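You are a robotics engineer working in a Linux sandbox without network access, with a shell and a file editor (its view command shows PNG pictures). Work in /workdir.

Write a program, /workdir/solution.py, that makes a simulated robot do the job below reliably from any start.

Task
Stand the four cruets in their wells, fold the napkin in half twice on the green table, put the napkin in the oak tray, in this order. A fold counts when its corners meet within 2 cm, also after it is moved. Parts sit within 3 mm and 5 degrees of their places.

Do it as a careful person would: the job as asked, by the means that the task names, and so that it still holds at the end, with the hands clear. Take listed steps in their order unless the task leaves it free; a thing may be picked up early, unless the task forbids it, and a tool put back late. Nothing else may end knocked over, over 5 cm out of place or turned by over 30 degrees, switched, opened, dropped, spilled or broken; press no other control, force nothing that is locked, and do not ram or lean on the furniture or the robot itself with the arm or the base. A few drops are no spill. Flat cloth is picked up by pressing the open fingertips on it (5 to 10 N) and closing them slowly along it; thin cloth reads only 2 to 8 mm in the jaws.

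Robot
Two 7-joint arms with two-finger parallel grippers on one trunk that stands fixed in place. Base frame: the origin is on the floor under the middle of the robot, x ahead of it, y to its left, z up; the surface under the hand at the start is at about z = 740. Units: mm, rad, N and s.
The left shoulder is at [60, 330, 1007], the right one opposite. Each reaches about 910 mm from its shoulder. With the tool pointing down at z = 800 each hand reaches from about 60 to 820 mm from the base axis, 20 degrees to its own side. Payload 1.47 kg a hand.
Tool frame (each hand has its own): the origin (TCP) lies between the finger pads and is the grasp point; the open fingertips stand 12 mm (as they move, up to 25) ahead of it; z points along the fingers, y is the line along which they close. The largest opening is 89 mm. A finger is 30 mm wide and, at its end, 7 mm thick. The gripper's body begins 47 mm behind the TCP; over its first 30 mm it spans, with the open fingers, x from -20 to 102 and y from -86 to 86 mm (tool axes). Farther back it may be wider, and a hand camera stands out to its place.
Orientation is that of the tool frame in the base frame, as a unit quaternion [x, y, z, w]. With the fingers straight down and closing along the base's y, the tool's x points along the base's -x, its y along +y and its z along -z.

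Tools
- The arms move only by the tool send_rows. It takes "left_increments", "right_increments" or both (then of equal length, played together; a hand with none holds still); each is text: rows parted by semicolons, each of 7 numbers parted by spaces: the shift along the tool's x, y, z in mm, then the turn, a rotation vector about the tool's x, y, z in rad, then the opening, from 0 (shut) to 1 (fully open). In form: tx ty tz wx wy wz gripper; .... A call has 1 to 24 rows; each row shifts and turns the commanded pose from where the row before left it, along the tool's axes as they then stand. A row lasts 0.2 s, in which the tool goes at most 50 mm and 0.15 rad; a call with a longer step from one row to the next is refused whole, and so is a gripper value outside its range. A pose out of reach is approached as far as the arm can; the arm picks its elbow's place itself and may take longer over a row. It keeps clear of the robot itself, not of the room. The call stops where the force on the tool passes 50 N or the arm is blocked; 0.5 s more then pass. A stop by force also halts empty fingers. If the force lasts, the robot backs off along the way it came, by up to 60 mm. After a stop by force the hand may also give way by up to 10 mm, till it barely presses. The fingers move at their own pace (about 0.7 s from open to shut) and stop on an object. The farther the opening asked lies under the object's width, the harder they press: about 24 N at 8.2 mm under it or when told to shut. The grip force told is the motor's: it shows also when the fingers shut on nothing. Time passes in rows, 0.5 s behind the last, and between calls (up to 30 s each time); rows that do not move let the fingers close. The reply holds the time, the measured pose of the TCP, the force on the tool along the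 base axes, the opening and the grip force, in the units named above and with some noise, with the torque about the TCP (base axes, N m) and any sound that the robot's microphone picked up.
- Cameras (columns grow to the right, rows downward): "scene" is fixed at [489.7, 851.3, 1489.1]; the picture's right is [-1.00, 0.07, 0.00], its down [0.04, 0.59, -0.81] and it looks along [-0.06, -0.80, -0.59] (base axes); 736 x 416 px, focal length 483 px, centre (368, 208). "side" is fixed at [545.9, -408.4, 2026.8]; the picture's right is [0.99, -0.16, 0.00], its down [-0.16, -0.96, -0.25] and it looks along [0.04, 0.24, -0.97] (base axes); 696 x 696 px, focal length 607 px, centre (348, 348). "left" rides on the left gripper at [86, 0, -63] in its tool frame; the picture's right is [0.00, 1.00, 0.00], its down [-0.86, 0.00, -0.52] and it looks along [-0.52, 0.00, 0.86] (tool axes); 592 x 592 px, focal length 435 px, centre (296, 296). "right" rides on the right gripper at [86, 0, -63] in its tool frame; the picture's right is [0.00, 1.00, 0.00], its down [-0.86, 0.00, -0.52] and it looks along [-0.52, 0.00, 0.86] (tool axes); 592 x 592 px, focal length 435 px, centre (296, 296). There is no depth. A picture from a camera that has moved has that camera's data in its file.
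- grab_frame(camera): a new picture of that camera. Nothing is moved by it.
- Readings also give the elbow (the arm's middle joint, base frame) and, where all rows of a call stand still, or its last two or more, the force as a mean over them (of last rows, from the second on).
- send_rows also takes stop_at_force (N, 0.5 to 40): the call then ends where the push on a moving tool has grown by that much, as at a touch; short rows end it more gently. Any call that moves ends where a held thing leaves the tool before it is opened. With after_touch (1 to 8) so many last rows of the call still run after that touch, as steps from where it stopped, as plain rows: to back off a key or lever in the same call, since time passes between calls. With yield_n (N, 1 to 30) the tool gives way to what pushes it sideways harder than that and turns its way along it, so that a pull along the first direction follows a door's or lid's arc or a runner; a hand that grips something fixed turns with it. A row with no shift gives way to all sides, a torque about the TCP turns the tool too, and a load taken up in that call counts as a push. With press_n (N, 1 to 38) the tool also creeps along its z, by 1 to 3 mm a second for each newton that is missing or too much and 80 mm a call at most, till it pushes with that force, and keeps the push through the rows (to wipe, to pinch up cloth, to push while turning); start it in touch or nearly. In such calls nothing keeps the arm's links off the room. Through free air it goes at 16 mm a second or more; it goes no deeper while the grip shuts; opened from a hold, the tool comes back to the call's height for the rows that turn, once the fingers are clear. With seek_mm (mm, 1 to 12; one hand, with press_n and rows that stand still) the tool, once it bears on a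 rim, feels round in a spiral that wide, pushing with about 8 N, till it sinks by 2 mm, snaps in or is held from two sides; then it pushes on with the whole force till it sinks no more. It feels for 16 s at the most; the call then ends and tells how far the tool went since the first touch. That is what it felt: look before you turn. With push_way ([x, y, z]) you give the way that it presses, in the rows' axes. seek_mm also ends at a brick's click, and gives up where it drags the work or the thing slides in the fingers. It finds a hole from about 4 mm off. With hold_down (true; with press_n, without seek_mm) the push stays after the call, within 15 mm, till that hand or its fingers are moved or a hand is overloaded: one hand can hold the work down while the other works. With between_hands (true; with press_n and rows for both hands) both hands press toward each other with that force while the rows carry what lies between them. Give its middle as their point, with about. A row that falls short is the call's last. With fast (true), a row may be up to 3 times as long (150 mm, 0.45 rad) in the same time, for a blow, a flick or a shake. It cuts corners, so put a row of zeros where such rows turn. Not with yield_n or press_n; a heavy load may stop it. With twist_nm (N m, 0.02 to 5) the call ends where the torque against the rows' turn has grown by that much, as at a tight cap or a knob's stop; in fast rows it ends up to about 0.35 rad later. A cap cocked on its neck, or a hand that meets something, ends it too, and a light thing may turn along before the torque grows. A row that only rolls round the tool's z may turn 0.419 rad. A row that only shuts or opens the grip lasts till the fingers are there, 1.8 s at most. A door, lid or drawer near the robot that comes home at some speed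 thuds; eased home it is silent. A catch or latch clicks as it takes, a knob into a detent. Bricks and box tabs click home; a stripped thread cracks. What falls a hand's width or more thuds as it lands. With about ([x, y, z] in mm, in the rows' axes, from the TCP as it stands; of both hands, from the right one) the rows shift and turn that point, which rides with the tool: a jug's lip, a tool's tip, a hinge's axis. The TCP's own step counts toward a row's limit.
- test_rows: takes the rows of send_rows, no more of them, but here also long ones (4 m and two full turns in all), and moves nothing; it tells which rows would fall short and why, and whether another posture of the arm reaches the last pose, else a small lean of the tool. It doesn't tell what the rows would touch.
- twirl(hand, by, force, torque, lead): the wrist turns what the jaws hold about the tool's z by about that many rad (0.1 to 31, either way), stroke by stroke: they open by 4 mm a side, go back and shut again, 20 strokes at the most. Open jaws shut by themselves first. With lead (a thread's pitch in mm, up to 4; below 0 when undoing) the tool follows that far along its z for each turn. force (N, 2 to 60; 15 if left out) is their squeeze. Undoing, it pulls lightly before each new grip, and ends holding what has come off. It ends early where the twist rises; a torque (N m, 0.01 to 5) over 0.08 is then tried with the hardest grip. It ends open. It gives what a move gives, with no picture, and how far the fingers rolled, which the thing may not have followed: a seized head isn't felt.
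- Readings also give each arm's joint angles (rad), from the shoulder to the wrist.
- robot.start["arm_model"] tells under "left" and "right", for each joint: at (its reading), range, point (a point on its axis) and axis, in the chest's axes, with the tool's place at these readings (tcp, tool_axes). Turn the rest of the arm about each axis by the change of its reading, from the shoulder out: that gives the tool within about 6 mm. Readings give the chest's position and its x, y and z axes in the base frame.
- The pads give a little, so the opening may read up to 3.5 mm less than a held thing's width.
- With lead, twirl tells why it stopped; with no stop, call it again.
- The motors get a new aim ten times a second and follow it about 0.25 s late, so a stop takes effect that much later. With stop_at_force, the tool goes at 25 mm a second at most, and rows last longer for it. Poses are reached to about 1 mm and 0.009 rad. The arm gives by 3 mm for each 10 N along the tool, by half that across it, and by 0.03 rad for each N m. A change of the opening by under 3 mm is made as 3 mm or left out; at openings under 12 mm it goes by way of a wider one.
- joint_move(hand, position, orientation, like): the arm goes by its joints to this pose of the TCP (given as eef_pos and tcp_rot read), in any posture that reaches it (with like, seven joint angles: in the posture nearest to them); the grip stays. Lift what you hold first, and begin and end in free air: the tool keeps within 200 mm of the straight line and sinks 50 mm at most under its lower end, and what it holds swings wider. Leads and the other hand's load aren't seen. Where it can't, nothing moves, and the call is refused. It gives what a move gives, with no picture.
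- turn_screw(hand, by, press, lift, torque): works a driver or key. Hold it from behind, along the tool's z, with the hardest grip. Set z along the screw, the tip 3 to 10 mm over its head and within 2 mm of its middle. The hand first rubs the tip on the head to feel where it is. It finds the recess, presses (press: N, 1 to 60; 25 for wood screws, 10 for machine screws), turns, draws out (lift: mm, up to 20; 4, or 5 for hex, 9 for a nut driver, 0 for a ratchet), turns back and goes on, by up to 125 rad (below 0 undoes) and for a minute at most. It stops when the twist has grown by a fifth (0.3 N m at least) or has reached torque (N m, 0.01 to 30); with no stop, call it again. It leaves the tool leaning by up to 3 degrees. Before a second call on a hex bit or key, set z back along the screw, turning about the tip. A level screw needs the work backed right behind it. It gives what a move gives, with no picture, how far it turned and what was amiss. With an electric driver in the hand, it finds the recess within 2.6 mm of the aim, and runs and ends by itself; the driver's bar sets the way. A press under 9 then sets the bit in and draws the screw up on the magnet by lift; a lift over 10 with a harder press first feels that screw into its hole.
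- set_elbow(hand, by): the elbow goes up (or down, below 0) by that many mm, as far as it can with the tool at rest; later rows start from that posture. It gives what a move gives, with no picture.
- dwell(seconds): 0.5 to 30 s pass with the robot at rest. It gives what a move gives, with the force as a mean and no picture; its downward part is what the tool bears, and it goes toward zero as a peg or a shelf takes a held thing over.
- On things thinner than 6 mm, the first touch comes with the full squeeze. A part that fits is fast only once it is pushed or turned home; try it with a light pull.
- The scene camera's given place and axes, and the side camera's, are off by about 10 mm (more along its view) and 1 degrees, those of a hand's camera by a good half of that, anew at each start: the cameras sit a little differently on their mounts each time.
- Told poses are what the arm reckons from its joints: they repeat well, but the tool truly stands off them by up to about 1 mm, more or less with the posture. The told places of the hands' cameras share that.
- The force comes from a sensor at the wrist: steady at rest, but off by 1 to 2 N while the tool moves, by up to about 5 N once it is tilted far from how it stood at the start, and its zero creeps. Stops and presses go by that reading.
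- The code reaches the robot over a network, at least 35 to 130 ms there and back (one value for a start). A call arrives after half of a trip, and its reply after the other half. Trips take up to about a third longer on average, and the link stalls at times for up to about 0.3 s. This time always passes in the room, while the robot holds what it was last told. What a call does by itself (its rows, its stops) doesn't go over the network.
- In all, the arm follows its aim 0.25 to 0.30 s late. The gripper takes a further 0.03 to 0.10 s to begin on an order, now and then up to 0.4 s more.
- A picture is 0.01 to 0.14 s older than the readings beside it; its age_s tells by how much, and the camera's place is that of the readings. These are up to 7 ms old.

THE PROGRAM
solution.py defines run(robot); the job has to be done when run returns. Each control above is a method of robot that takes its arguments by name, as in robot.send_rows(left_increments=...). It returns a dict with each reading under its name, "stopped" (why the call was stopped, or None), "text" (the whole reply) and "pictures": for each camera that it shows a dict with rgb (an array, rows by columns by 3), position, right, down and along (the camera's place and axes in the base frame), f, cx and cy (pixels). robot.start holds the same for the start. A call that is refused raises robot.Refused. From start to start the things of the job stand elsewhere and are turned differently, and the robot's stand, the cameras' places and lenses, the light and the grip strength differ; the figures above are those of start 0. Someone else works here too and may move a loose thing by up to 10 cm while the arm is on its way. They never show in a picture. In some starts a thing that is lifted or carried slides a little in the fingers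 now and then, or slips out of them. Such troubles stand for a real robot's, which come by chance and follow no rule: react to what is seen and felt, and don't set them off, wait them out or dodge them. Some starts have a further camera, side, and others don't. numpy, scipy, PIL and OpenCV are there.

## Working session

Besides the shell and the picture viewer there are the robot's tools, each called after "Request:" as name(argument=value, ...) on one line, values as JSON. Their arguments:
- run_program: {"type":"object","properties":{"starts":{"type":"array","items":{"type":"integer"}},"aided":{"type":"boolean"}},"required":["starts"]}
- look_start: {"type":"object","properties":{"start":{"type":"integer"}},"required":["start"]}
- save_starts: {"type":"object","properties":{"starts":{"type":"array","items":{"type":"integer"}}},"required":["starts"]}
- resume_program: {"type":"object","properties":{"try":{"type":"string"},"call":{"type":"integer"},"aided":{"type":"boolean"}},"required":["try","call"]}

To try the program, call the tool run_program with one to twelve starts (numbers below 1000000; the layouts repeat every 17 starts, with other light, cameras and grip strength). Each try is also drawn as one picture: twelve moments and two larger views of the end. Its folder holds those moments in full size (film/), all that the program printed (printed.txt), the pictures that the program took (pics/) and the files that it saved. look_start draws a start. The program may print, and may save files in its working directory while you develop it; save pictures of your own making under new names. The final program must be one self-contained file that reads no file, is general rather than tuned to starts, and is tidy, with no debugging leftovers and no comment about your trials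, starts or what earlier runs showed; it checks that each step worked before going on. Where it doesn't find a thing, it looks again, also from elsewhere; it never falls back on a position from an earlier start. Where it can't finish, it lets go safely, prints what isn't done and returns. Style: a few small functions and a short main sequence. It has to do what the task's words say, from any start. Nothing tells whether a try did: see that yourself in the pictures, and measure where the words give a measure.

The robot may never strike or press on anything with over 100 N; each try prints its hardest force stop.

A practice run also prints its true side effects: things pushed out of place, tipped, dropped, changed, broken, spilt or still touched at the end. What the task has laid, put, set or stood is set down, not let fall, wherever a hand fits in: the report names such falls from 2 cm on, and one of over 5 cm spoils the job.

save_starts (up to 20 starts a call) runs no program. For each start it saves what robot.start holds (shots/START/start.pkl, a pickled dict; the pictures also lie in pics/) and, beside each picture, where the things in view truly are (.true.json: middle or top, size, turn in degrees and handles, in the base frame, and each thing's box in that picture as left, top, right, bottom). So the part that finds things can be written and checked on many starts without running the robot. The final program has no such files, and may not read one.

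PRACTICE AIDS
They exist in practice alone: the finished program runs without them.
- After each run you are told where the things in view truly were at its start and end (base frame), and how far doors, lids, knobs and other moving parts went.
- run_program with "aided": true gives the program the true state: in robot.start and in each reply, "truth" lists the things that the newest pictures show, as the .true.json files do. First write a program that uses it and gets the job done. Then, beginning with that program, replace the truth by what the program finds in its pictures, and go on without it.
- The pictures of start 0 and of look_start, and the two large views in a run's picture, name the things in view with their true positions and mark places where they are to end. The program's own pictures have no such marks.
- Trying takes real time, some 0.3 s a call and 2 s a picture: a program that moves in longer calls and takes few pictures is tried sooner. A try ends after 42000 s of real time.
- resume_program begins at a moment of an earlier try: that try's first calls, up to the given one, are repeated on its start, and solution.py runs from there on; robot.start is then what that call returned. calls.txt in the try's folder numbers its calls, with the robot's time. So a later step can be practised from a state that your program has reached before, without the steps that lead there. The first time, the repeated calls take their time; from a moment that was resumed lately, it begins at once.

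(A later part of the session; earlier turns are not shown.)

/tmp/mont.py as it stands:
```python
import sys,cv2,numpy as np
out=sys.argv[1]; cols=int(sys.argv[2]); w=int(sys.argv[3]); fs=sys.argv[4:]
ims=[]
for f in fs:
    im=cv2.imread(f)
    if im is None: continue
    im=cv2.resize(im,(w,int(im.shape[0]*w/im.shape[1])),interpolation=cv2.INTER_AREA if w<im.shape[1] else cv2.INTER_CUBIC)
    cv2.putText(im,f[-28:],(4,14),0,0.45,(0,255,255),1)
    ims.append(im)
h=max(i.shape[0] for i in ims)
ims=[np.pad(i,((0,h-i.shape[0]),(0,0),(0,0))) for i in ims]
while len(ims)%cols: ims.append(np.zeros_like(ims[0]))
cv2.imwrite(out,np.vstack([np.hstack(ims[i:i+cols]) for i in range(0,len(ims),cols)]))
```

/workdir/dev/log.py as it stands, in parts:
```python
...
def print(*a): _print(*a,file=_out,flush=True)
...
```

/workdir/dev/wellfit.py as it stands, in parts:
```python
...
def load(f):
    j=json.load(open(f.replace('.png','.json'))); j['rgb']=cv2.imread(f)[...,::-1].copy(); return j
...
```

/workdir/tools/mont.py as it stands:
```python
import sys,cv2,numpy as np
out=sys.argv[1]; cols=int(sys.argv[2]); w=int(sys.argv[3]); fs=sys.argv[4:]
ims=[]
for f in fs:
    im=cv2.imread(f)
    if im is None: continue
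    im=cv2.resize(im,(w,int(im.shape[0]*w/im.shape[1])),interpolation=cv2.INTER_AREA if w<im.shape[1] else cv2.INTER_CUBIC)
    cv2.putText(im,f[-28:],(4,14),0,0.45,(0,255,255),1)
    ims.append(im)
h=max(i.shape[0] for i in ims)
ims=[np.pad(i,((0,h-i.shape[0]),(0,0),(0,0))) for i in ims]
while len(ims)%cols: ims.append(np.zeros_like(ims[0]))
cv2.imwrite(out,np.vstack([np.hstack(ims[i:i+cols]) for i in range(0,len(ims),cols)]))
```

```bash
cd /workdir; cat runs/012_start1700/log.txt | cut -c1-200; for s in 1702 1712 1705; do echo == $s; grep -E "#|MOVED|PLACED|inserted|sought|real" runs/012_start$s/log.txt | cut -c1-210; done
```

```text
survey right call 1 t 3.5 [485.0, -229.6, 1080.2] F [-0.1, 0.1, 0.5] gap 88.9 0.1 elb [60, -268, 1298] q [-0.8, -0.3, 0.9, 1.9, 0.2, 1.4, -1.5]
survey left call 3 t 6.3 [500.1, 60.4, 1120.1] F [-0.1, -0.1, -0.1] gap 88.9 0.0 elb [143, 279, 1287] q [0.5, 0.2, 0.0, 1.4, 0.0, 1.6, -1.0]
cal right call 7 t 12.1 [629.9, -399.8, 930.1] F [-0.1, -0.1, 0.0] gap 88.9 0.0 elb [240, -236, 1223] q [0.7, 0.7, -1.1, 1.6, 0.6, 1.3, -2.1]
cal right call 9 t 15.5 [599.8, -430.1, 930.0] F [0.0, 0.0, 0.1] gap 88.9 0.1 elb [241, -200, 1202] q [0.9, 0.8, -1.4, 1.7, 0.8, 1.3, -0.7]
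cal right call 11 t 18.5 [630.3, -460.4, 929.7] F [-0.1, 0.2, 0.2] gap 88.9 0.1 elb [285, -208, 1157] q [0.7, 1.0, -1.5, 1.5, 1.0, 1.5, 0.6]
cal right call 13 t 20.3 [629.8, -398.7, 840.3] F [-0.1, -0.1, -0.1] gap 88.9 0.1 elb [276, -166, 1128] q [0.8, 1.1, -1.4, 1.7, 1.1, 1.4, 0.6]
cal right call 16 t 26.6 [629.1, -431.2, 840.4] F [0.0, -0.1, 0.2] gap 88.9 0.0 elb [271, -228, 1190] q [0.6, 0.8, -1.1, 1.7, 0.8, 1.1, -2.2]
cal right call 18 t 28.2 [630.8, -330.3, 901.0] F [0.1, -0.5, 0.3] gap 88.9 0.0 elb [230, -199, 1214] q [0.9, 0.7, -1.1, 1.7, 0.7, 1.2, -2.0]
hover 70 left call 19 t 30.8 [670.4, 243.4, 930.9] F [-0.1, -0.3, -0.1] gap 88.9 0.0 elb [250, 305, 1234] q [0.1, 0.5, 0.0, 1.4, -0.0, 1.2, -1.8]
gripped left call 25 t 39.9 [669.7, 241.6, 789.7] F [-0.2, -0.2, 0.2] gap 28.1 27.2 elb [287, 302, 1198] q [0.1, 0.7, 0.0, 1.6, -0.0, 0.9, -1.8]
salt shaker [670.0, 241.0, 771.0] 0
carried 115 left call 28 t 44.2 [549.0, 120.2, 904.0] F [-0.3, -0.3, -0.5] gap 28.1 27.4 elb [180, 286, 1276] q [0.3, 0.3, 0.1, 1.9, -0.0, 1.0, -1.3]
salt shaker [549.0, 120.0, 885.0] 0
  # 31 48.5 ["stopped in row 6 (left hand): the force on the tool changed by as much as was asked; the commanded pose now lies on the row's line, as far along as the tool got"]
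set left call 31 t 48.5 [550.5, 120.2, 790.0] F [-0.1, -0.1, 0.3] gap 27.6 27.2 elb [225, 267, 1247] q [0.3, 0.5, 0.1, 2.0, -0.0, 0.7, -1.3]
salt shaker [551.0, 120.0, 771.0] 0
hover -100 right call 36 t 56.4 [550.8, 120.5, 930.4] F [0.0, 0.1, 0.0] gap 88.9 0.0 elb [205, -129, 1171] q [1.1, 0.8, -0.6, 1.0, 0.4, 1.4, -0.8]
gripped right call 42 t 64.4 [550.9, 120.2, 790.3] F [0.2, -0.1, 0.1] gap 27.6 28.2 elb [209, -107, 1137] q [1.1, 1.0, -0.5, 1.2, 0.5, 1.1, -0.9]
salt shaker [551.0, 120.0, 771.0] 0
carried 40 right call 45 t 69.8 [559.0, -278.8, 830.7] F [0.2, -0.2, -0.6] gap 27.6 27.7 elb [186, -246, 1262] q [0.8, 0.4, -0.8, 2.1, 0.4, 0.8, -1.7]
beside right call 46 t 71.0 [559.5, -334.0, 830.3] F [0.3, -0.1, -0.4] gap 27.6 27.7 elb [193, -256, 1263] q [0.7, 0.4, -0.8, 2.1, 0.4, 0.8, -1.9]
salt shaker [559.0, -334.0, 807.0] 0
above right call 49 t 74.6 [629.6, -334.8, 895.0] F [0.1, -0.2, -0.6] gap 27.6 27.8 elb [225, -253, 1243] q [0.6, 0.5, -0.8, 1.7, 0.4, 1.1, -1.9]
salt shaker [630.0, -335.0, 872.0] 0
  # 54 79.7 ["stopped in row 10 (right hand): the force on the tool changed by as much as was asked; the commanded pose now lies on the row's line, as far along as the tool got"]
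inserted right call 54 t 79.7 [630.6, -334.1, 802.1] F [0.5, 0.0, 0.2] gap 27.6 27.6 elb [255, -240, 1212] q [0.6, 0.7, -0.7, 1.8, 0.5, 0.9, -1.9]
left it right call 56 t 82.6 [630.0, -333.9, 869.2] F [0.2, -0.2, 0.1] gap 44.5 0.1 elb [233, -251, 1236] q [0.6, 0.6, -0.7, 1.7, 0.4, 1.0, -1.9]
PLACED salt shaker [120.  96.  39.] 0 tray [510.0, -430.0, 752.0] -90.0
away right call 58 t 84.1 [609.7, -299.4, 910.4] F [0.3, -0.1, 0.0] gap 44.5 0.0 elb [200, -250, 1257] q [0.8, 0.4, -0.8, 1.8, 0.4, 1.1, -1.8]
hover -140 right call 59 t 87.0 [400.9, 217.5, 929.5] F [-0.2, 0.1, 0.0] gap 44.5 0.1 elb [126, -109, 1196] q [1.4, 0.7, -0.6, 1.2, 0.4, 1.3, 0.1]
gripped right call 65 t 96.3 [401.0, 217.0, 790.4] F [0.0, 0.0, 0.2] gap 33.5 28.0 elb [131, -83, 1159] q [1.4, 0.9, -0.6, 1.4, 0.5, 1.0, 0.0]
pepper shaker [401.0, 217.0, 773.0] 0
  # 67 98.2 ['stopped in row 2 (right hand): the held thing left the tool; the commanded pose is now the measured one']
carried 40 right call 68 t 102.5 [560.0, -279.9, 830.8] F [0.0, 0.0, -0.1] gap 0.0 22.6 elb [187, -256, 1264] q [0.7, 0.4, -0.7, 2.1, 0.3, 0.8, -1.7]
beside right call 69 t 104.2 [560.2, -389.7, 830.5] F [-0.1, 0.1, 0.0] gap 0.0 23.1 elb [203, -279, 1263] q [0.6, 0.4, -0.7, 2.1, 0.4, 0.8, -1.9]
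pepper shaker [399.0, 216.0, 773.0] 0
above right call 72 t 106.8 [630.2, -389.5, 894.0] F [-0.2, -0.7, -0.3] gap 0.0 23.1 elb [235, -276, 1241] q [0.5, 0.5, -0.7, 1.7, 0.4, 1.1, -1.9]
pepper shaker [399.0, 216.0, 773.0] 0
inserted right call 77 t 112.2 [629.6, -389.6, 792.5] F [0.2, -0.1, 0.1] gap 0.0 22.7 elb [268, -267, 1210] q [0.4, 0.7, -0.6, 1.8, 0.5, 0.9, -2.0]
left it right call 79 t 114.7 [629.2, -389.7, 873.4] F [0.1, 0.3, -0.5] gap 49.7 0.2 elb [238, -273, 1238] q [0.5, 0.5, -0.7, 1.7, 0.4, 1.0, -1.9]
PLACED pepper shaker [-111.  646.   33.] 0 tray [510.0, -430.0, 752.0] -90.0
away right call 81 t 116.9 [611.5, -300.7, 910.1] F [0.3, -0.1, -0.1] gap 49.7 0.0 elb [201, -262, 1260] q [0.7, 0.4, -0.7, 1.8, 0.3, 1.1, -1.7]
hover 110 left call 82 t 119.9 [487.1, 241.0, 929.9] F [-0.2, -0.3, 0.0] gap 51.5 0.0 elb [91, 322, 1303] q [0.1, -0.1, 0.1, 2.2, 0.0, 1.0, -1.0]
gripped left call 88 t 128.4 [486.6, 240.0, 790.4] F [0.0, -0.2, 0.0] gap 40.3 27.5 elb [166, 307, 1283] q [0.2, 0.2, 0.0, 2.4, -0.0, 0.6, -1.0]
vinegar cruet [487.0, 240.0, 786.0] 0
carried 25 left call 91 t 130.7 [480.2, 209.7, 815.2] F [0.2, -0.6, -1.4] gap 40.3 28.0 elb [151, 305, 1289] q [0.3, 0.1, 0.0, 2.3, 0.0, 0.7, -0.8]
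vinegar cruet [481.0, 210.0, 810.0] 1
  # 94 133.9 ["stopped in row 6 (left hand): the force on the tool changed by as much as was asked; the commanded pose now lies on the row's line, as far along as the tool got"]
set left call 94 t 133.9 [479.9, 209.8, 790.4] F [0.1, -0.2, 0.0] gap 40.3 28.1 elb [166, 300, 1282] q [0.2, 0.2, 0.0, 2.4, -0.0, 0.6, -0.8]
vinegar cruet [480.0, 210.0, 785.0] 0
hover -60 right call 99 t 142.8 [481.2, 208.3, 930.6] F [-0.1, 0.1, 0.0] gap 49.7 0.0 elb [184, -96, 1141] q [1.2, 1.0, -0.7, 0.8, 0.6, 1.5, -1.4]
gripped right call 105 t 151.7 [480.1, 210.5, 789.8] F [0.0, 0.0, 0.1] gap 40.0 27.7 elb [173, -74, 1112] q [1.3, 1.1, -0.7, 1.1, 0.6, 1.2, -1.5]
vinegar cruet [480.0, 210.0, 786.0] 0
carried 40 right call 108 t 157.1 [558.7, -280.1, 829.7] F [0.1, -0.1, -1.2] gap 40.0 27.4 elb [183, -198, 1243] q [1.1, 0.5, -1.0, 2.1, 0.6, 0.9, -1.9]
beside right call 109 t 158.9 [560.4, -449.5, 830.5] F [-0.1, 0.3, -1.1] gap 40.0 27.6 elb [230, -246, 1237] q [0.7, 0.6, -1.0, 2.0, 0.6, 0.9, -2.2]
vinegar cruet [560.0, -451.0, 819.0] 0
above right call 112 t 161.6 [630.0, -450.2, 893.6] F [0.0, 0.0, -1.5] gap 40.0 27.5 elb [259, -255, 1215] q [0.6, 0.7, -1.0, 1.6, 0.6, 1.2, -2.2]
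vinegar cruet [630.0, -450.0, 882.0] 0
  # 117 166.5 ["stopped in row 9 (right hand): the force on the tool changed by as much as was asked; the commanded pose now lies on the row's line, as far along as the tool got"]
inserted right call 117 t 166.5 [630.5, -449.6, 805.0] F [0.4, -0.4, 0.0] gap 40.0 27.5 elb [283, -253, 1187] q [0.5, 0.8, -0.9, 1.7, 0.7, 1.0, -2.2]
  # 118 183.8 ['the right tool went since the first touch: [0.8, 6.9, -0.2]']
sought right call 118 t 183.8 [631.3, -442.7, 804.8] F [-4.5, 0.3, 6.7] gap 40.0 27.6 elb [280, -257, 1193] q [0.5, 0.8, -0.8, 1.7, 0.7, 1.0, -2.2]
left it right call 120 t 187.9 [632.8, -441.4, 894.6] F [-0.1, 0.1, -0.2] gap 56.4 0.0 elb [255, -264, 1222] q [0.5, 0.6, -0.9, 1.6, 0.6, 1.1, -2.1]
PLACED vinegar cruet [120. -18.  53.] 0 tray [511.0, -425.0, 752.0] -90.0
away right call 122 t 189.7 [609.7, -300.4, 909.2] F [-0.1, -0.2, 0.0] gap 56.4 0.1 elb [201, -228, 1247] q [0.9, 0.5, -1.0, 1.8, 0.5, 1.1, -1.8]
hover 90 left call 123 t 192.4 [586.7, 195.2, 930.7] F [-0.2, -0.3, -0.2] gap 64.5 0.1 elb [186, 298, 1275] q [0.2, 0.3, 0.0, 1.8, -0.0, 1.1, -1.3]
gripped left call 129 t 201.2 [586.8, 194.1, 789.6] F [-0.1, -0.5, 0.2] gap 48.1 27.8 elb [238, 285, 1242] q [0.2, 0.5, 0.0, 1.9, -0.0, 0.7, -1.3]
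oil cruet [587.0, 194.0, 786.0] 0
carried 25 left call 132 t 203.8 [539.5, 150.2, 814.5] F [-0.4, -0.4, -1.7] gap 48.1 27.7 elb [202, 282, 1263] q [0.3, 0.4, 0.1, 2.1, -0.0, 0.7, -1.2]
oil cruet [540.0, 149.0, 811.0] 0
  # 135 206.8 ["stopped in row 5 (left hand): the force on the tool changed by as much as was asked; the commanded pose now lies on the row's line, as far along as the tool got"]
set left call 135 t 206.8 [540.0, 150.0, 789.5] F [0.2, -0.5, -0.1] gap 48.1 27.6 elb [215, 278, 1256] q [0.3, 0.4, 0.1, 2.1, -0.0, 0.7, -1.2]
oil cruet [540.0, 149.0, 785.0] 0
hover -90 right call 140 t 213.3 [539.4, 150.5, 929.0] F [-0.3, 0.1, -0.1] gap 56.4 0.0 elb [205, -114, 1151] q [1.1, 0.9, -0.7, 0.9, 0.5, 1.4, -1.0]
gripped right call 146 t 221.8 [539.6, 148.6, 790.0] F [-0.2, 0.2, -0.1] gap 48.1 27.7 elb [200, -93, 1121] q [1.1, 1.0, -0.6, 1.1, 0.6, 1.1, -1.0]
oil cruet [540.0, 149.0, 786.0] 0
carried 40 right call 149 t 227.5 [560.7, -279.4, 828.9] F [0.1, 0.3, -1.6] gap 48.1 27.8 elb [187, -225, 1255] q [0.9, 0.5, -0.9, 2.1, 0.5, 0.8, -1.8]
beside right call 150 t 229.9 [561.5, -512.4, 830.8] F [-0.2, 0.0, -2.5] gap 48.1 28.2 elb [243, -288, 1237] q [0.4, 0.6, -0.9, 1.9, 0.5, 0.9, -2.3]
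oil cruet [561.0, -512.0, 826.0] 0
above right call 153 t 233.4 [631.0, -512.8, 894.2] F [0.0, 0.0, -1.7] gap 48.1 27.8 elb [271, -296, 1214] q [0.3, 0.7, -0.9, 1.6, 0.6, 1.2, -2.2]
oil cruet [631.0, -512.0, 890.0] 0
  # 158 239.6 ["stopped in row 11 (right hand): the force on the tool changed by as much as was asked; the commanded pose now lies on the row's line, as far along as the tool got"]
inserted right call 158 t 239.6 [630.4, -511.9, 798.0] F [0.2, -0.1, -1.7] gap 48.1 27.8 elb [297, -294, 1184] q [0.3, 0.8, -0.8, 1.6, 0.7, 1.0, -2.3]
left it right call 160 t 242.1 [629.6, -512.3, 899.1] F [0.2, -0.3, -0.2] gap 64.0 0.1 elb [269, -297, 1216] q [0.3, 0.7, -0.9, 1.6, 0.5, 1.2, -2.2]
PLACED oil cruet [119. -86.  53.] 0 tray [511.0, -425.0, 752.0] -90.0
away right call 162 t 245.1 [611.0, -301.3, 910.0] F [0.1, 0.2, -0.1] gap 64.0 0.0 elb [202, -238, 1252] q [0.8, 0.5, -0.9, 1.8, 0.4, 1.1, -1.8]
real 788.2228910923004 250.9
== 1702
  # 32 46.4 ["stopped in row 5 (left hand): the force on the tool changed by as much as was asked; the commanded pose now lies on the row's line, as far along as the tool got"]
  # 55 73.4 ["stopped in row 11 (right hand): the force on the tool changed by as much as was asked; the commanded pose now lies on the row's line, as far along as the tool got"]
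inserted right call 55 t 73.4 [529.6, -184.3, 798.6] F [0.0, -0.1, 0.8] gap 27.9 27.7 elb [164, -182, 1243] q [1.2, 0.5, -0.9, 2.1, 0.6, 0.8, -1.7]
PLACED salt shaker [120.  96.  39.] 0 tray [410.0, -280.0, 752.0] -90.0
  # 73 93.7 ["stopped in row 6 (left hand): the force on the tool changed by as much as was asked; the commanded pose now lies on the row's line, as far along as the tool got"]
  # 90 116.7 ['the right forearm leant on something, up to 30 N', 'stopped in row 3 (right hand): the arm was blocked (forearm on something outside); the commanded pose is now the measured one']
  # 96 122.5 ["stopped in row 10 (right hand): the force on the tool changed by as much as was asked; the commanded pose now lies on the row's line, as far along as the tool got"]
inserted right call 96 t 122.5 [530.1, -238.6, 800.5] F [-0.1, 0.0, 0.5] gap 33.5 28.9 elb [173, -211, 1255] q [1.1, 0.5, -0.9, 2.2, 0.5, 0.7, -1.8]
PLACED pepper shaker [120.  40.  41.] 0 tray [410.0, -280.0, 752.0] -90.0
  # 114 144.1 ["stopped in row 6 (left hand): the force on the tool changed by as much as was asked; the commanded pose now lies on the row's line, as far along as the tool got"]
  # 131 167.1 ['the right forearm leant on something, up to 181 N', 'hardest press of base, trunk or arm so far: 175 N', 'stopped in row 3 (right hand): the arm was blocked (forearm on something outside); the c
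  # 132 168.3 ['the right forearm leant on something, up to 21 N', 'hardest press of base, trunk or arm so far: 175 N']
  # 134 169.5 ['hardest press of base, trunk or arm so far: 175 N']
  # 135 170.2 ['hardest press of base, trunk or arm so far: 175 N']
  # 137 172.9 ['hardest press of base, trunk or arm so far: 175 N', "stopped in row 10 (right hand): the force on the tool changed by as much as was asked; the commanded pose now lies on the row's line, as far 
inserted right call 137 t 172.9 [530.4, -299.4, 801.3] F [-0.3, 0.0, 0.9] gap 40.3 27.7 elb [180, -220, 1255] q [1.0, 0.5, -1.0, 2.2, 0.6, 0.7, -1.9]
  # 138 173.8 ['hardest press of base, trunk or arm so far: 175 N']
  # 139 175.0 ['hardest press of base, trunk or arm so far: 175 N']
PLACED vinegar cruet [121. -19.  53.] 0 tray [410.0, -280.0, 752.0] -90.0
  # 141 176.6 ['hardest press of base, trunk or arm so far: 175 N']
  # 142 180.2 ['hardest press of base, trunk or arm so far: 175 N']
  # 143 182.1 ['hardest press of base, trunk or arm so far: 175 N']
  # 144 183.9 ['hardest press of base, trunk or arm so far: 175 N']
  # 146 185.4 ['hardest press of base, trunk or arm so far: 175 N']
  # 147 189.9 ['hardest press of base, trunk or arm so far: 175 N']
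  # 149 191.8 ['hardest press of base, trunk or arm so far: 175 N']
  # 151 192.8 ['hardest press of base, trunk or arm so far: 175 N']
  # 152 195.5 ['hardest press of base, trunk or arm so far: 175 N']
  # 154 196.3 ['hardest press of base, trunk or arm so far: 175 N']
  # 155 198.3 ['hardest press of base, trunk or arm so far: 175 N', "stopped in row 5 (left hand): the force on the tool changed by as much as was asked; the commanded pose now lies on the row's line, as far al
  # 156 199.3 ['hardest press of base, trunk or arm so far: 175 N']
  # 157 201.4 ['hardest press of base, trunk or arm so far: 175 N']
  # 159 203.7 ['hardest press of base, trunk or arm so far: 175 N']
  # 160 206.4 ['hardest press of base, trunk or arm so far: 175 N']
  # 161 207.4 ['hardest press of base, trunk or arm so far: 175 N']
  # 163 208.7 ['hardest press of base, trunk or arm so far: 175 N']
  # 164 212.3 ['hardest press of base, trunk or arm so far: 175 N']
  # 166 214.2 ['hardest press of base, trunk or arm so far: 175 N']
  # 168 215.2 ['hardest press of base, trunk or arm so far: 175 N']
  # 169 217.6 ['hardest press of base, trunk or arm so far: 175 N']
  # 170 219.8 ['hardest press of base, trunk or arm so far: 175 N']
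  # 172 221.1 ['the right forearm leant on something, up to 21 N', 'hardest press of base, trunk or arm so far: 175 N', 'stopped in row 3 (right hand): the arm was blocked (forearm on something outside); the co
  # 173 222.2 ['hardest press of base, trunk or arm so far: 175 N']
  # 175 223.6 ['hardest press of base, trunk or arm so far: 175 N']
  # 176 224.4 ['hardest press of base, trunk or arm so far: 175 N']
  # 178 225.9 ['hardest press of base, trunk or arm so far: 175 N', "stopped in row 4 (right hand): the force on the tool changed by as much as was asked; the commanded pose now lies on the row's line, as far a
inserted right call 178 t 225.9 [530.7, -366.4, 818.8] F [-0.4, -0.3, 0.2] gap 47.1 27.4 elb [182, -291, 1276] q [0.6, 0.3, -0.6, 2.2, 0.3, 0.7, -1.8]
  # 179 231.3 ['the right tool went since the first touch: [-3.5, 0.3, -12.1]', 'hardest press of base, trunk or arm so far: 175 N', 'stopped in row 3 (right hand): it sank and bears again, or is held from two 
sought right call 179 t 231.3 [527.3, -365.7, 806.5] F [-0.6, -0.2, 1.0] gap 47.1 27.8 elb [187, -293, 1274] q [0.5, 0.3, -0.6, 2.2, 0.3, 0.7, -1.9]
  # 180 232.7 ['hardest press of base, trunk or arm so far: 175 N']
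  # 181 234.0 ['hardest press of base, trunk or arm so far: 175 N']
PLACED oil cruet [120. -89.  53.] 0 tray [408.0, -282.0, 752.0] -90.0
  # 183 236.1 ['hardest press of base, trunk or arm so far: 175 N']
  # 184 238.7 ['hardest press of base, trunk or arm so far: 175 N']
  # 186 242.1 ['hardest press of base, trunk or arm so far: 175 N']
real 769.349289894104 242.1
== 1712
  # 37 49.7 ["stopped in row 11 (right hand): the force on the tool changed by as much as was asked; the commanded pose now lies on the row's line, as far along as the tool got"]
inserted right call 37 t 49.7 [680.6, -284.4, 798.3] F [-0.1, 0.2, 0.1] gap 27.5 27.8 elb [284, -237, 1179] q [0.5, 0.8, -0.6, 1.5, 0.5, 1.0, -1.8]
PLACED salt shaker [120.  96.  39.] 0 tray [560.0, -380.0, 752.0] -90.0
  # 54 70.3 ["stopped in row 5 (left hand): the force on the tool changed by as much as was asked; the commanded pose now lies on the row's line, as far along as the tool got"]
  # 77 97.5 ["stopped in row 11 (right hand): the force on the tool changed by as much as was asked; the commanded pose now lies on the row's line, as far along as the tool got"]
inserted right call 77 t 97.5 [680.0, -338.9, 798.0] F [0.0, 0.3, 0.1] gap 33.5 27.8 elb [290, -233, 1169] q [0.5, 0.9, -0.7, 1.5, 0.6, 1.0, -1.9]
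PLACED pepper shaker [120.  41.  41.] 0 tray [560.0, -380.0, 752.0] -90.0
  # 94 117.8 ["stopped in row 5 (left hand): the force on the tool changed by as much as was asked; the commanded pose now lies on the row's line, as far along as the tool got"]
  # 117 149.3 ["stopped in row 11 (right hand): the force on the tool changed by as much as was asked; the commanded pose now lies on the row's line, as far along as the tool got"]
inserted right call 117 t 149.3 [681.0, -399.6, 798.5] F [-0.3, 0.0, 0.3] gap 40.8 28.0 elb [303, -248, 1158] q [0.5, 0.9, -0.8, 1.5, 0.7, 1.1, -2.1]
PLACED vinegar cruet [121. -20.  53.] 0 tray [560.0, -380.0, 752.0] -90.0
  # 126 159.7 ["stopped in row 2 (left hand): the force on the tool changed by as much as was asked; the commanded pose now lies on the row's line, as far along as the tool got"]
  # 157 194.8 ["stopped in row 6 (right hand): the force on the tool changed by as much as was asked; the commanded pose now lies on the row's line, as far along as the tool got"]
inserted right call 157 t 194.8 [680.5, -466.7, 812.6] F [-1.4, 0.6, 0.9] gap 47.2 27.5 elb [301, -326, 1181] q [0.1, 0.8, -0.4, 1.4, 0.4, 1.0, -2.0]
  # 158 205.3 ['the right tool went since the first touch: [-2.5, 5.3, -5.7]', 'stopped in row 3 (right hand): it sank and bears again, or is held from two sides; the commanded pose is now the measured one']
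sought right call 158 t 205.3 [678.1, -461.7, 806.8] F [-0.5, 0.3, -1.6] gap 47.2 27.9 elb [300, -328, 1183] q [0.1, 0.8, -0.4, 1.5, 0.3, 1.0, -2.0]
PLACED oil cruet [120. -69.  55.] 46 tray [559.0, -386.0, 752.0] -90.0
real 712.1230359077454 214.8
== 1705
  # 31 44.0 ["stopped in row 5 (left hand): the force on the tool changed by as much as was asked; the commanded pose now lies on the row's line, as far along as the tool got"]
  # 54 71.7 ["stopped in row 11 (right hand): the force on the tool changed by as much as was asked; the commanded pose now lies on the row's line, as far along as the tool got"]
inserted right call 54 t 71.7 [529.9, -283.3, 798.0] F [0.3, 0.5, 0.7] gap 28.1 27.4 elb [179, -212, 1253] q [1.0, 0.5, -1.0, 2.2, 0.6, 0.7, -1.9]
PLACED salt shaker [120.  96.  39.] 0 tray [410.0, -380.0, 752.0] -90.0
  # 71 91.0 ["stopped in row 5 (left hand): the force on the tool changed by as much as was asked; the commanded pose now lies on the row's line, as far along as the tool got"]
  # 94 120.6 ["stopped in row 11 (right hand): the force on the tool changed by as much as was asked; the commanded pose now lies on the row's line, as far along as the tool got"]
inserted right call 94 t 120.6 [530.2, -339.3, 798.0] F [-0.2, 0.4, 1.0] gap 33.5 27.7 elb [185, -464, 1242] q [2.1, -0.6, -2.1, 2.2, -0.7, 0.8, -1.1]
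PLACED pepper shaker [120.  41.  41.] 0 tray [410.0, -381.0, 752.0] -90.0
  # 117 150.2 ["stopped in row 11 (right hand): the force on the tool changed by as much as was asked; the commanded pose now lies on the row's line, as far along as the tool got"]
inserted right call 117 t 150.2 [530.1, -401.2, 798.4] F [-0.1, 0.1, 0.5] gap 40.8 27.2 elb [203, -259, 1258] q [0.7, 0.4, -0.9, 2.2, 0.5, 0.7, -2.1]
PLACED vinegar cruet [120. -20.  53.] 0 tray [410.0, -381.0, 752.0] -90.0
  # 140 181.0 ["stopped in row 7 (right hand): the force on the tool changed by as much as was asked; the commanded pose now lies on the row's line, as far along as the tool got"]
inserted right call 140 t 181.0 [530.6, -468.1, 810.9] F [0.0, 0.0, -1.6] gap 47.2 27.5 elb [220, -266, 1248] q [0.6, 0.5, -1.0, 2.1, 0.6, 0.8, -2.3]
  # 141 199.0 ['the right tool went since the first touch: [2.0, 7.0, -0.8]']
sought right call 141 t 199.0 [532.7, -461.0, 797.0] F [-4.7, 0.0, 8.5] gap 47.2 27.6 elb [225, -271, 1246] q [0.6, 0.5, -0.9, 2.1, 0.6, 0.8, -2.2]
PLACED oil cruet [119. -87.  53.] 0 tray [413.0, -376.0, 752.0] -91.0
real 697.9117543697357 210.5
```

```bash
cd /workdir; cat > tools/held.py <<'E'
import json,sys,glob,numpy as np
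H={'salt':62,'pepper':66,'vinegar':91,'oil':91}
for d in sorted(glob.glob(f'runs/{sys.argv[1]}_start*')):
    M=json.load(open(d+'/meta.json')); out=[];last=None
    for m in M:
        w=m['tag'].split()
        if w[0] in('held','carried','beside','above','near'):
            t=[t for t in m['truth'] if t['name']==' '.join(w[1:])]
            if w[0]=='held': out.append('\n   '+w[1][:3]+' '+m['hand'][0].upper())
            if not t: out.append('unseen'); continue
            t=t[0]; dd=np.array(t['centre'])-m['pos']+[0,0,50-H[w[1]]/2]
            out.append('%s(%d %d %d t%d)'%(w[0][0],*np.round(dd),t['tilt']))
    print(d[-4:],' '.join(out))
E
python tools/held.py 012; grep -E "MOVED|left the tool|leant|REFUSED|reach" runs/012_start*/log.txt | cut -c1-150
```

```text
1700 
   sal L h(0 -1 0 t0) c(0 0 0 t0) 
   sal R h(0 0 0 t0) b(0 0 -4 t0) a(0 0 -4 t0) n(0 0 -4 t0) 
   pep R h(0 0 0 t0) b(-161 606 -40 t0) a(-231 606 -104 t0) n(-231 605 -34 t0) 
   vin L h(0 0 0 t0) c(1 0 -1 t1) 
   vin R h(0 0 1 t0) b(0 -2 -7 t0) a(0 0 -7 t0) n(0 0 -7 t0) 
   oil L h(0 0 1 t0) c(0 -1 1 t0) 
   oil R h(0 0 0 t0) b(0 0 0 t0) a(0 1 0 t0) n(0 1 0 t0)
1701 
   sal R h(0 0 0 t0) b(0 0 0 t0) a(0 0 0 t1) n(0 0 0 t0) 
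   pep L h(0 -1 0 t0) c(0 -2 0 t0) 
   pep R h(0 0 0 t0) b(0 0 0 t0) a(0 0 1 t0) n(0 0 0 t0) 
   vin L h(0 -1 0 t0) c(0 -1 -1 t0) 
   vin R h(0 0 0 t0) b(0 0 0 t0) a(0 0 0 t0) n(0 -1 0 t0) 
   oil R h(0 1 0 t0) b(0 0 0 t0) a(0 1 -1 t0) n(0 0 -1 t1)
1702 
   sal L h(0 1 0 t0) c(0 0 -1 t0) 
   sal R h(0 0 -1 t0) b(0 1 -1 t0) a(0 1 -1 t0) n(0 0 -1 t0) 
   pep L h(0 0 0 t0) c(1 0 0 t0) 
   pep R h(0 0 0 t0) b(0 -1 -3 t0) a(0 -1 -2 t0) n(0 -1 -2 t0) 
   vin L h(0 0 1 t0) c(0 0 0 t0) 
   vin R h(0 1 0 t0) b(0 1 -1 t0) a(0 1 -1 t0) n(0 1 -3 t1) 
   oil L h(0 0 2 t0) c(0 1 1 t0) 
   oil R h(0 0 0 t0) b(0 0 -6 t8) a(0 -1 -6 t8) n(0 -1 -6 t8)
1703 
   sal R h(-1 0 0 t0) b(-1 1 -1 t0) a(0 1 0 t0) n(-1 1 0 t0) 
   pep L h(0 0 0 t0) c(0 0 0 t0) 
   pep R h(-1 0 0 t0) b(0 0 0 t0) a(0 0 0 t0) n(-1 1 1 t0) 
   vin L h(0 1 0 t0) c(0 0 0 t0) 
   vin R h(-1 0 0 t0) b(0 0 -1 t0) a(0 1 -1 t0) n(0 1 0 t0) 
   oil L h(0 0 0 t0) c(0 0 0 t1) 
   oil R h(-1 0 0 t0) b(0 1 0 t0) a(0 1 0 t0) n(0 1 0 t0)
1704 
   sal L h(0 -1 0 t0) c(0 -2 0 t0) 
   sal R h(0 1 2 t0) b(0 1 1 t0) a(0 1 1 t0) n(0 1 1 t0) 
   pep L h(0 1 1 t0) c(0 1 1 t0) 
   pep R h(0 0 1 t0) b(0 0 2 t0) a(0 1 2 t0) n(0 1 1 t0) 
   vin R h(0 0 1 t0) b(0 0 0 t0) a(0 0 0 t0) n(0 1 0 t0) 
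   oil L h(0 0 0 t0) c(0 0 0 t0) 
   oil R h(0 1 2 t0) b(0 2 2 t0) a(0 2 2 t0) n(0 2 1 t0)
1705 
   sal L h(-1 0 -1 t0) c(0 1 -1 t1) 
   sal R h(0 0 0 t0) b(0 -1 0 t0) a(0 -1 0 t0) n(0 -1 0 t0) 
   pep L h(0 0 0 t0) c(0 0 0 t0) 
   pep R h(0 -1 0 t0) b(0 -1 0 t0) a(0 -2 0 t0) n(0 -1 1 t0) 
   vin R h(0 0 0 t0) b(-1 0 -1 t1) a(0 0 -1 t0) n(0 0 -1 t0) 
   oil R h(1 -1 1 t0) b(-1 -2 0 t0) a(0 -1 0 t0) n(-1 -2 0 t1)
1706 
   sal L h(0 0 0 t0) c(-1 1 -1 t0) 
   sal R h(-1 0 0 t0) b(0 -1 -3 t0) a(0 0 -3 t0) n(0 0 -4 t0) 
   pep L h(0 0 1 t0) c(-1 1 1 t0) 
   pep R h(0 0 1 t0) b(0 0 0 t0) a(0 1 0 t0) n(0 1 1 t0) 
   vin L h(0 0 1 t0) c(0 0 1 t0) 
   vin R h(0 0 0 t0) b(0 0 0 t1) a(0 1 -1 t0) n(0 0 0 t1) 
   oil L h(0 0 1 t0) c(0 0 0 t0) 
   oil R h(-1 -1 1 t0) b(0 0 0 t1) a(0 1 0 t0) n(0 1 0 t1)
1707 
   sal L h(1 0 0 t0) c(0 -1 1 t1) 
   sal R h(1 0 0 t0) b(0 0 -1 t1) a(0 1 0 t0) n(0 0 0 t0) 
   pep R h(-1 -1 0 t0) b(0 -2 0 t0) a(0 -2 0 t0) n(0 -2 0 t0) 
   vin L h(0 0 0 t0) c(0 0 0 t0) 
   vin R h(0 0 1 t0) b(0 0 0 t0) a(0 0 0 t0) n(1 -1 0 t0) 
   oil R h(0 0 0 t0) b(1 0 -1 t1) a(0 0 -1 t0) n(0 0 -1 t1)
1709 
   sal L h(0 0 0 t0) c(0 0 1 t1) 
   sal R h(1 0 1 t1) b(0 -2 1 t8) a(0 -2 0 t8) n(0 -2 1 t8) 
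   pep L h(0 0 0 t0) c(0 0 0 t0) 
   pep R h(0 0 0 t0) b(0 0 -1 t0) a(0 1 0 t0) n(0 0 1 t1) 
   vin L h(0 0 1 t0) c(0 0 0 t0) 
   vin R h(0 0 1 t0) b(0 0 0 t0) a(0 0 1 t0) n(0 0 0 t0) 
   oil L h(1 0 2 t0) c(0 -2 1 t0) 
   oil R h(0 0 0 t0) b(0 0 -1 t0) a(0 1 -2 t0) n(0 -1 -1 t0)
1710 
   sal R h(1 0 1 t2) b(0 1 -2 t2) a(-1 0 -2 t2) n(-1 1 -1 t2) 
   pep R h(1 1 1 t2) b(-1 1 -1 t2) a(-1 0 -2 t2) n(0 1 -1 t2) 
   vin R h(1 -1 -1 t0) b(0 -1 -2 t0) a(-1 -1 -2 t0) n(-1 -2 -1 t0) 
   oil L h(0 0 0 t0) c(0 0 0 t0) 
   oil R h(0 0 0 t0) b(-1 0 -1 t1) a(-1 1 0 t0) n(0 1 -1 t1)
1712 
   sal R h(0 -1 0 t0) b(0 -1 -1 t0) a(0 0 -1 t0) n(0 0 0 t0) 
   pep L h(1 0 0 t0) c(0 -1 -1 t0) 
   pep R h(0 0 0 t0) b(0 0 0 t1) a(0 0 0 t0) n(0 -1 0 t0) 
   vin L h(0 1 0 t0) c(0 1 0 t0) 
   vin R h(1 0 0 t0) b(0 0 0 t1) a(0 0 0 t0) n(1 0 0 t0) 
   oil L h(-51 7 -58 t0) c(22 78 -84 t0) 
   oil R h(0 0 0 t0) b(0 -3 1 t33) a(0 -2 1 t33) n(0 -2 1 t33)
1716 
   sal R h(-1 0 0 t0) b(0 1 1 t0) a(0 1 0 t0) n(0 1 0 t1) 
   pep L h(0 0 0 t0) c(0 -1 0 t0) 
   pep R h(-1 0 0 t0) b(0 1 1 t0) a(-1 1 0 t0) n(0 1 0 t0) 
   vin L h(0 0 0 t0) c(1 0 0 t0) 
   vin R h(-1 0 0 t0) b(0 0 -1 t0) a(0 0 -1 t0) n(0 0 -1 t0) 
   oil L h(0 0 1 t0) c(0 1 1 t1) 
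   oil R h(-2 0 0 t0) b(1 0 -1 t0) a(1 1 0 t0) n(0 1 -1 t0)
runs/012_start1700/log.txt:  # 67 98.2 ['stopped in row 2 (right hand): the held thing left the tool; the commanded pose is now the measured one']
runs/012_start1702/log.txt:  # 90 116.7 ['the right forearm leant on something, up to 30 N', 'stopped in row 3 (right hand): the arm was blocked (fore
runs/012_start1702/log.txt:  # 131 167.1 ['the right forearm leant on something, up to 181 N', 'hardest press of base, trunk or arm so far: 175 N', 's
runs/012_start1702/log.txt:  # 132 168.3 ['the right forearm leant on something, up to 21 N', 'hardest press of base, trunk or arm so far: 175 N']
runs/012_start1702/log.txt:  # 172 221.1 ['the right forearm leant on something, up to 21 N', 'hardest press of base, trunk or arm so far: 175 N', 'st
runs/012_start1706/log.txt:  # 132 169.7 ['the right forearm leant on something, up to 54 N', 'hardest press of base, trunk or arm so far: 52 N', 'sto
runs/012_start1706/log.txt:  # 133 171.9 ['the right forearm leant on something, up to 66 N', 'hardest press of base, trunk or arm so far: 62 N', 'sto
runs/012_start1706/log.txt:  # 135 175.8 ['the right forearm leant on something, up to 62 N', 'hardest press of base, trunk or arm so far: 62 N', 'sto
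runs/012_start1706/log.txt:  # 136 179.4 ['the right tool went since the first touch: [-0.4, -0.4, -14.5]', 'the right forearm leant on something, up 
runs/012_start1706/log.txt:  # 137 180.4 ['the right forearm leant on something, up to 21 N', 'hardest press of base, trunk or arm so far: 62 N']
runs/012_start1706/log.txt:  # 138 181.6 ['the right forearm leant on something, up to 18 N', 'hardest press of base, trunk or arm so far: 62 N']
```

```bash
cd /workdir; grep -vE "^  #.*force on the tool" runs/012_start1702/log.txt | sed -n '/carried 40 right call 8/,+6p;/hover.* right call 1[12]/,+9p' | cut -c1-190 | head -40; echo; sed -n '/call 12[2-9]/p;/call 13[0-9]/p' runs/012_start1706/log.txt | cut -c1-190; echo; sed -n '/call 119/,/call 157/p' runs/012_start1712/log.txt | cut -c1-190;  sed -n 120,136p runs/012_start1712/calls.txt | cut -c1-150
```

```text
carried 40 right call 87 t 113.3 [458.9, -129.6, 828.8] F [0.0, 0.3, -0.5] gap 33.5 27.9 elb [111, -225, 1281] q [1.5, 0.3, -1.1, 2.3, 0.4, 0.7, -1.4]
beside right call 88 t 114.6 [459.9, -238.7, 830.0] F [0.3, 0.1, -0.4] gap 33.5 27.9 elb [113, -287, 1297] q [1.5, 0.1, -1.3, 2.4, 0.2, 0.7, -1.5]
pepper shaker [460.0, -240.0, 810.0] 0
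  # 90 116.7 ['the right forearm leant on something, up to 30 N', 'stopped in row 3 (right hand): the arm was blocked (forearm on something outside); the commanded pose is now the measured o
above right call 91 t 117.8 [530.6, -238.6, 894.3] F [0.4, 0.1, -0.7] gap 33.5 27.5 elb [135, -254, 1285] q [1.2, 0.3, -1.1, 2.1, 0.3, 0.9, -1.6]
pepper shaker [531.0, -240.0, 875.0] 0
inserted right call 96 t 122.5 [530.1, -238.6, 800.5] F [-0.1, 0.0, 0.5] gap 33.5 28.9 elb [173, -211, 1255] q [1.1, 0.5, -0.9, 2.2, 0.5, 0.7, -1.8]
hover -90 right call 119 t 152.1 [380.4, 270.4, 929.0] F [-0.3, -0.1, -0.2] gap 49.6 0.1 elb [140, -80, 1147] q [1.4, 0.9, -0.7, 0.9, 0.5, 1.5, -0.7]
gripped right call 125 t 159.9 [380.4, 269.4, 790.9] F [-0.1, -0.3, 0.5] gap 40.9 28.1 elb [127, -63, 1120] q [1.4, 1.0, -0.6, 1.1, 0.6, 1.1, -0.8]
vinegar cruet [380.0, 270.0, 786.0] 0
carried 40 right call 128 t 164.3 [460.4, -129.9, 831.2] F [-0.2, 0.2, -0.8] gap 40.3 28.1 elb [113, -230, 1281] q [1.5, 0.3, -1.0, 2.3, 0.3, 0.7, -1.4]
beside right call 129 t 166.1 [459.5, -300.2, 830.7] F [-0.3, 0.0, -1.4] gap 40.3 27.6 elb [113, -324, 1300] q [1.4, 0.0, -1.3, 2.5, 0.0, 0.7, -1.5]
vinegar cruet [460.0, -299.0, 825.0] 0
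  # 131 167.1 ['the right forearm leant on something, up to 181 N', 'hardest press of base, trunk or arm so far: 175 N', 'stopped in row 3 (right hand): the arm was blocked (forearm on somet
  # 132 168.3 ['the right forearm leant on something, up to 21 N', 'hardest press of base, trunk or arm so far: 175 N']
above right call 132 t 168.3 [530.1, -303.8, 891.9] F [0.4, -0.2, -1.2] gap 40.3 28.0 elb [135, -263, 1287] q [1.2, 0.2, -1.2, 2.2, 0.3, 0.9, -1.7]
vinegar cruet [530.0, -303.0, 886.0] 0

gripped right call 123 t 158.2 [350.0, 289.9, 790.2] F [0.2, 0.3, 0.1] gap 40.3 27.4 elb [115, -56, 1109] q [1.5, 1.1, -0.7, 1.1, 0.6, 1.2, -0.7]
carried 40 right call 126 t 163.3 [459.1, -180.1, 829.6] F [0.5, -0.3, -0.7] gap 40.3 28.4 elb [108, -245, 1287] q [1.6, 0.2, -1.2, 2.4, 0.3, 0.7, -1.5]
beside right call 127 t 165.1 [459.0, -349.2, 829.8] F [-0.2, 0.2, -1.1] gap 40.3 28.0 elb [113, -299, 1297] q [1.5, 0.1, -1.6, 2.5, 0.2, 0.7, -1.8]
above right call 130 t 167.6 [530.1, -349.8, 894.3] F [0.3, 0.1, -1.3] gap 40.3 27.3 elb [137, -402, 1284] q [1.9, -0.3, -1.9, 2.1, -0.3, 0.9, -1.4]
inserted right call 135 t 175.8 [530.9, -345.2, 821.2] F [-0.1, 0.3, -0.9] gap 40.3 27.0 elb [173, -400, 1273] q [2.3, -0.3, -2.3, 2.2, -0.4, 0.7, -1.3]
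sought right call 136 t 179.4 [531.2, -346.1, 798.8] F [0.1, 0.1, -0.9] gap 40.3 27.0 elb [188, -413, 1263] q [2.3, -0.4, -2.3, 2.2, -0.5, 0.7, -1.3]
left it right call 138 t 181.6 [530.4, -347.4, 898.1] F [0.0, -0.1, -0.4] gap 56.9 0.1 elb [136, -367, 1291] q [2.1, -0.2, -2.1, 2.1, -0.2, 0.9, -1.5]

left it right call 119 t 151.5 [680.2, -399.7, 898.8] F [-0.7, 0.1, 0.1] gap 56.8 0.1 elb [279, -254, 1191] q [0.5, 0.8, -0.9, 1.4, 0.6, 1.2, -2.0]
PLACED vinegar cruet [121. -20.  53.] 0 tray [560.0, -380.0, 752.0] -90.0
away right call 121 t 153.2 [659.6, -250.3, 909.6] F [-0.6, 0.2, 0.0] gap 56.8 0.0 elb [238, -207, 1210] q [0.8, 0.7, -0.9, 1.5, 0.6, 1.2, -1.8]
hover 90 left call 122 t 154.8 [553.3, 278.7, 929.1] F [-0.4, -0.3, -0.1] gap 64.8 0.1 elb [147, 322, 1290] q [0.1, 0.1, 0.0, 2.0, -0.0, 1.0, -1.5]
  # 126 159.7 ["stopped in row 2 (left hand): the force on the tool changed by as much as was asked; the commanded pose now lies on the row's line, as far along as the tool got"]
gripped left call 128 t 161.4 [553.3, 280.1, 847.8] F [0.3, 0.2, 0.3] gap 0.0 23.0 elb [181, 320, 1278] q [0.1, 0.2, 0.0, 2.1, -0.0, 0.8, -1.5]
oil cruet [502.0, 287.0, 785.0] 0
carried 25 left call 131 t 163.8 [480.2, 209.4, 873.1] F [-0.2, -0.2, -0.1] gap 0.0 23.0 elb [117, 314, 1299] q [0.2, 0.0, 0.1, 2.3, -0.0, 0.8, -1.3]
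oil cruet [502.0, 287.0, 785.0] 0
set left call 134 t 166.3 [480.2, 210.2, 844.8] F [0.1, 0.2, 0.0] gap 0.0 22.9 elb [133, 311, 1295] q [0.2, 0.1, 0.1, 2.3, -0.0, 0.7, -1.3]
oil cruet [502.0, 287.0, 785.0] 0
hover 234 right call 139 t 173.2 [502.4, 287.1, 930.0] F [-0.1, -1.7, 0.7] gap 56.8 0.1 elb [149, -114, 1191] q [1.3, 0.7, -0.4, 1.4, 0.5, 0.5, -0.3]
gripped right call 145 t 180.8 [501.6, 287.4, 790.5] F [-0.2, -1.8, 0.9] gap 47.2 27.4 elb [172, -87, 1136] q [1.2, 0.9, -0.3, 1.4, 0.6, 0.3, -0.4]
oil cruet [502.0, 287.0, 786.0] 0
carried 40 right call 148 t 186.1 [610.8, -228.3, 830.8] F [-0.5, 0.4, -1.5] gap 47.2 27.9 elb [225, -254, 1242] q [0.5, 0.5, -0.4, 1.8, 0.2, 0.9, -1.6]
beside right call 149 t 188.2 [609.9, -468.0, 829.3] F [-0.6, 0.3, -1.1] gap 47.2 27.5 elb [249, -319, 1236] q [0.2, 0.5, -0.5, 1.8, 0.3, 0.9, -2.0]
oil cruet [610.0, -471.0, 826.0] 33
above right call 152 t 190.9 [680.7, -466.7, 894.6] F [-0.7, -0.1, -1.9] gap 47.2 28.0 elb [282, -331, 1205] q [0.1, 0.7, -0.5, 1.4, 0.3, 1.2, -2.0]
oil cruet [681.0, -469.0, 891.0] 33
  # 157 194.8 ["stopped in row 6 (right hand): the force on the tool changed by as much as was asked; the commanded pose now lies on the row's line, as far along as the tool got"]
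inserted right call 157 t 194.8 [680.5, -466.7, 812.6] F [-1.4, 0.6, 0.9] gap 47.2 27.5 elb [301, -326, 1181] q [0.1, 0.8, -0.4, 1.4, 0.4, 1.0, -2.0]
120 151.6 s grab_frame
121 153.2 s send_rows
122 154.8 s joint_move
123 155.8 s send_rows
124 155.8 s grab_frame
125 158.0 s send_rows
126 159.7 s send_rows
127 159.8 s grab_frame
128 161.4 s send_rows
129 161.4 s grab_frame
130 162.4 s send_rows
131 163.8 s send_rows
132 163.9 s grab_frame
133 164.7 s send_rows
134 166.3 s send_rows
135 167.7 s send_rows
136 168.7 s send_rows
```

View /workdir/runs/012_start1712/film.png

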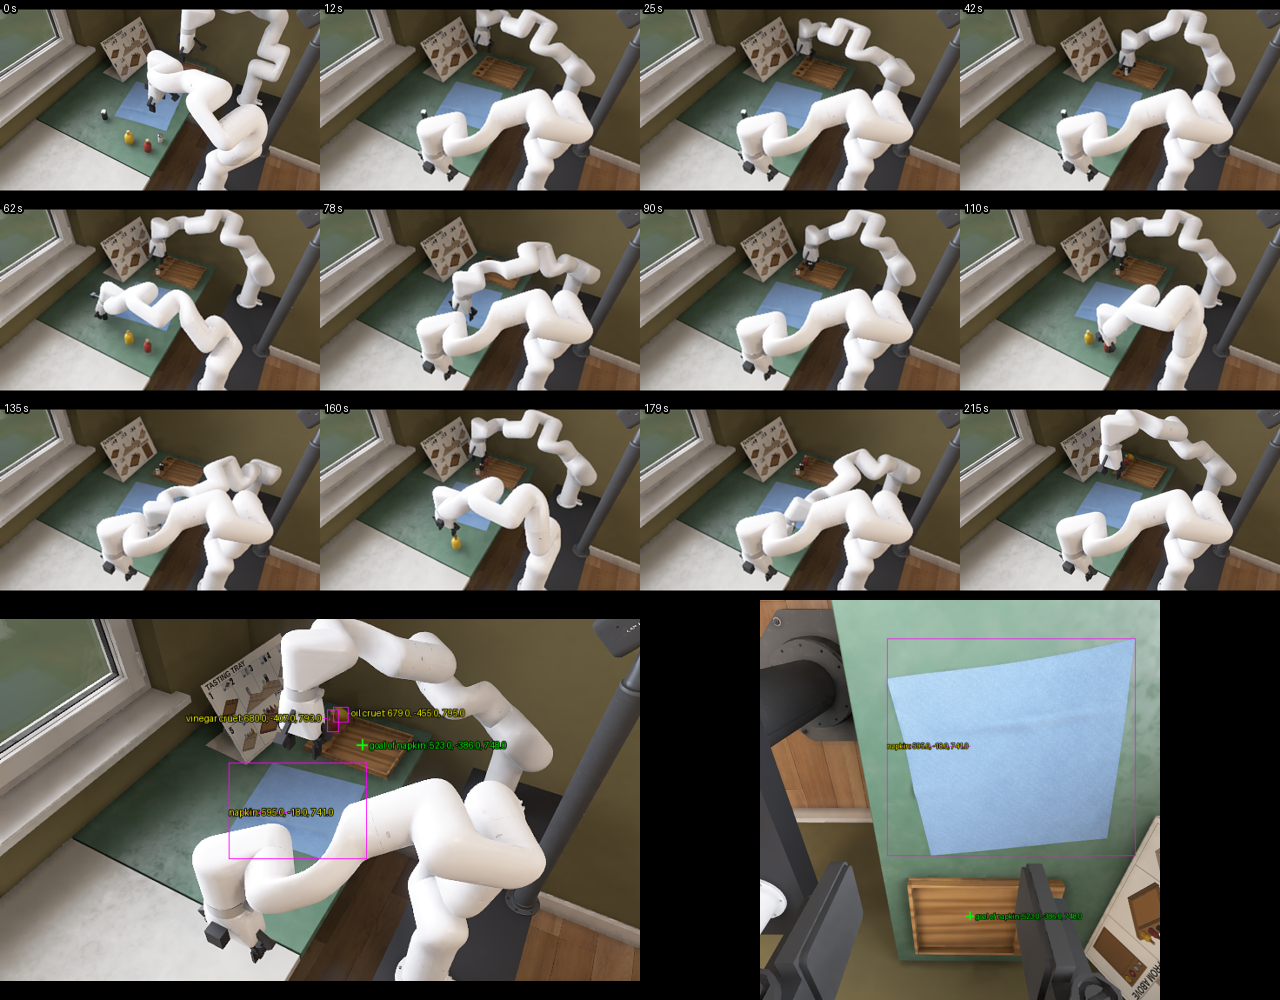

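```bash
cd /workdir; cat > tools/pics.py <<'E'
import json,glob,sys
def pics(run,tag,hand=None):
    out=[]
    for d in sorted(glob.glob(f'/workdir/runs/{run}')):
        try: M=json.load(open(d+'/meta.json'))
        except Exception: continue
        for m in M:
            if m['tag'].startswith(tag) and hand in(None,m['hand']):
                m['file']=f"{d}/pics/{m['call']:03d}_{m['hand']}.png"; m['dir']=d; out.append(m)
    return out
if __name__=='__main__':
    print(' '.join(m['file'].replace('/workdir/','') for m in pics(*sys.argv[1:])))
E
python tools/mont.py v/a.png 4 480 $(python tools/pics.py '012*' cruets); python tools/mont.py v/b.png 4 480 $(python tools/pics.py '012*' tray | tr ' ' '\n' | grep 002_)
```

```text
[ WARN:0@0.014] global loadsave.cpp:275 findDecoder imread_('runs/012_start1700/pics/004_left.png'): can't open/read file: check file path/integrity
[ WARN:0@0.014] global loadsave.cpp:275 findDecoder imread_('runs/012_start1701/pics/004_left.png'): can't open/read file: check file path/integrity
[ WARN:0@0.014] global loadsave.cpp:275 findDecoder imread_('runs/012_start1702/pics/004_left.png'): can't open/read file: check file path/integrity
[ WARN:0@0.015] global loadsave.cpp:275 findDecoder imread_('runs/012_start1703/pics/004_left.png'): can't open/read file: check file path/integrity
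[ WARN:0@0.015] global loadsave.cpp:275 findDecoder imread_('runs/012_start1704/pics/004_left.png'): can't open/read file: check file path/integrity
[ WARN:0@0.015] global loadsave.cpp:275 findDecoder imread_('runs/012_start1705/pics/004_left.png'): can't open/read file: check file path/integrity
[ WARN:0@0.015] global loadsave.cpp:275 findDecoder imread_('runs/012_start1706/pics/004_left.png'): can't open/read file: check file path/integrity
[ WARN:0@0.015] global loadsave.cpp:275 findDecoder imread_('runs/012_start1707/pics/004_left.png'): can't open/read file: check file path/integrity
[ WARN:0@0.037] global loadsave.cpp:275 findDecoder imread_('runs/012_start1710/pics/004_left.png'): can't open/read file: check file path/integrity
[ WARN:0@0.038] global loadsave.cpp:275 findDecoder imread_('runs/012_start1712/pics/004_left.png'): can't open/read file: check file path/integrity
[ WARN:0@0.038] global loadsave.cpp:275 findDecoder imread_('runs/012_start1716/pics/004_left.png'): can't open/read file: check file path/integrity
```

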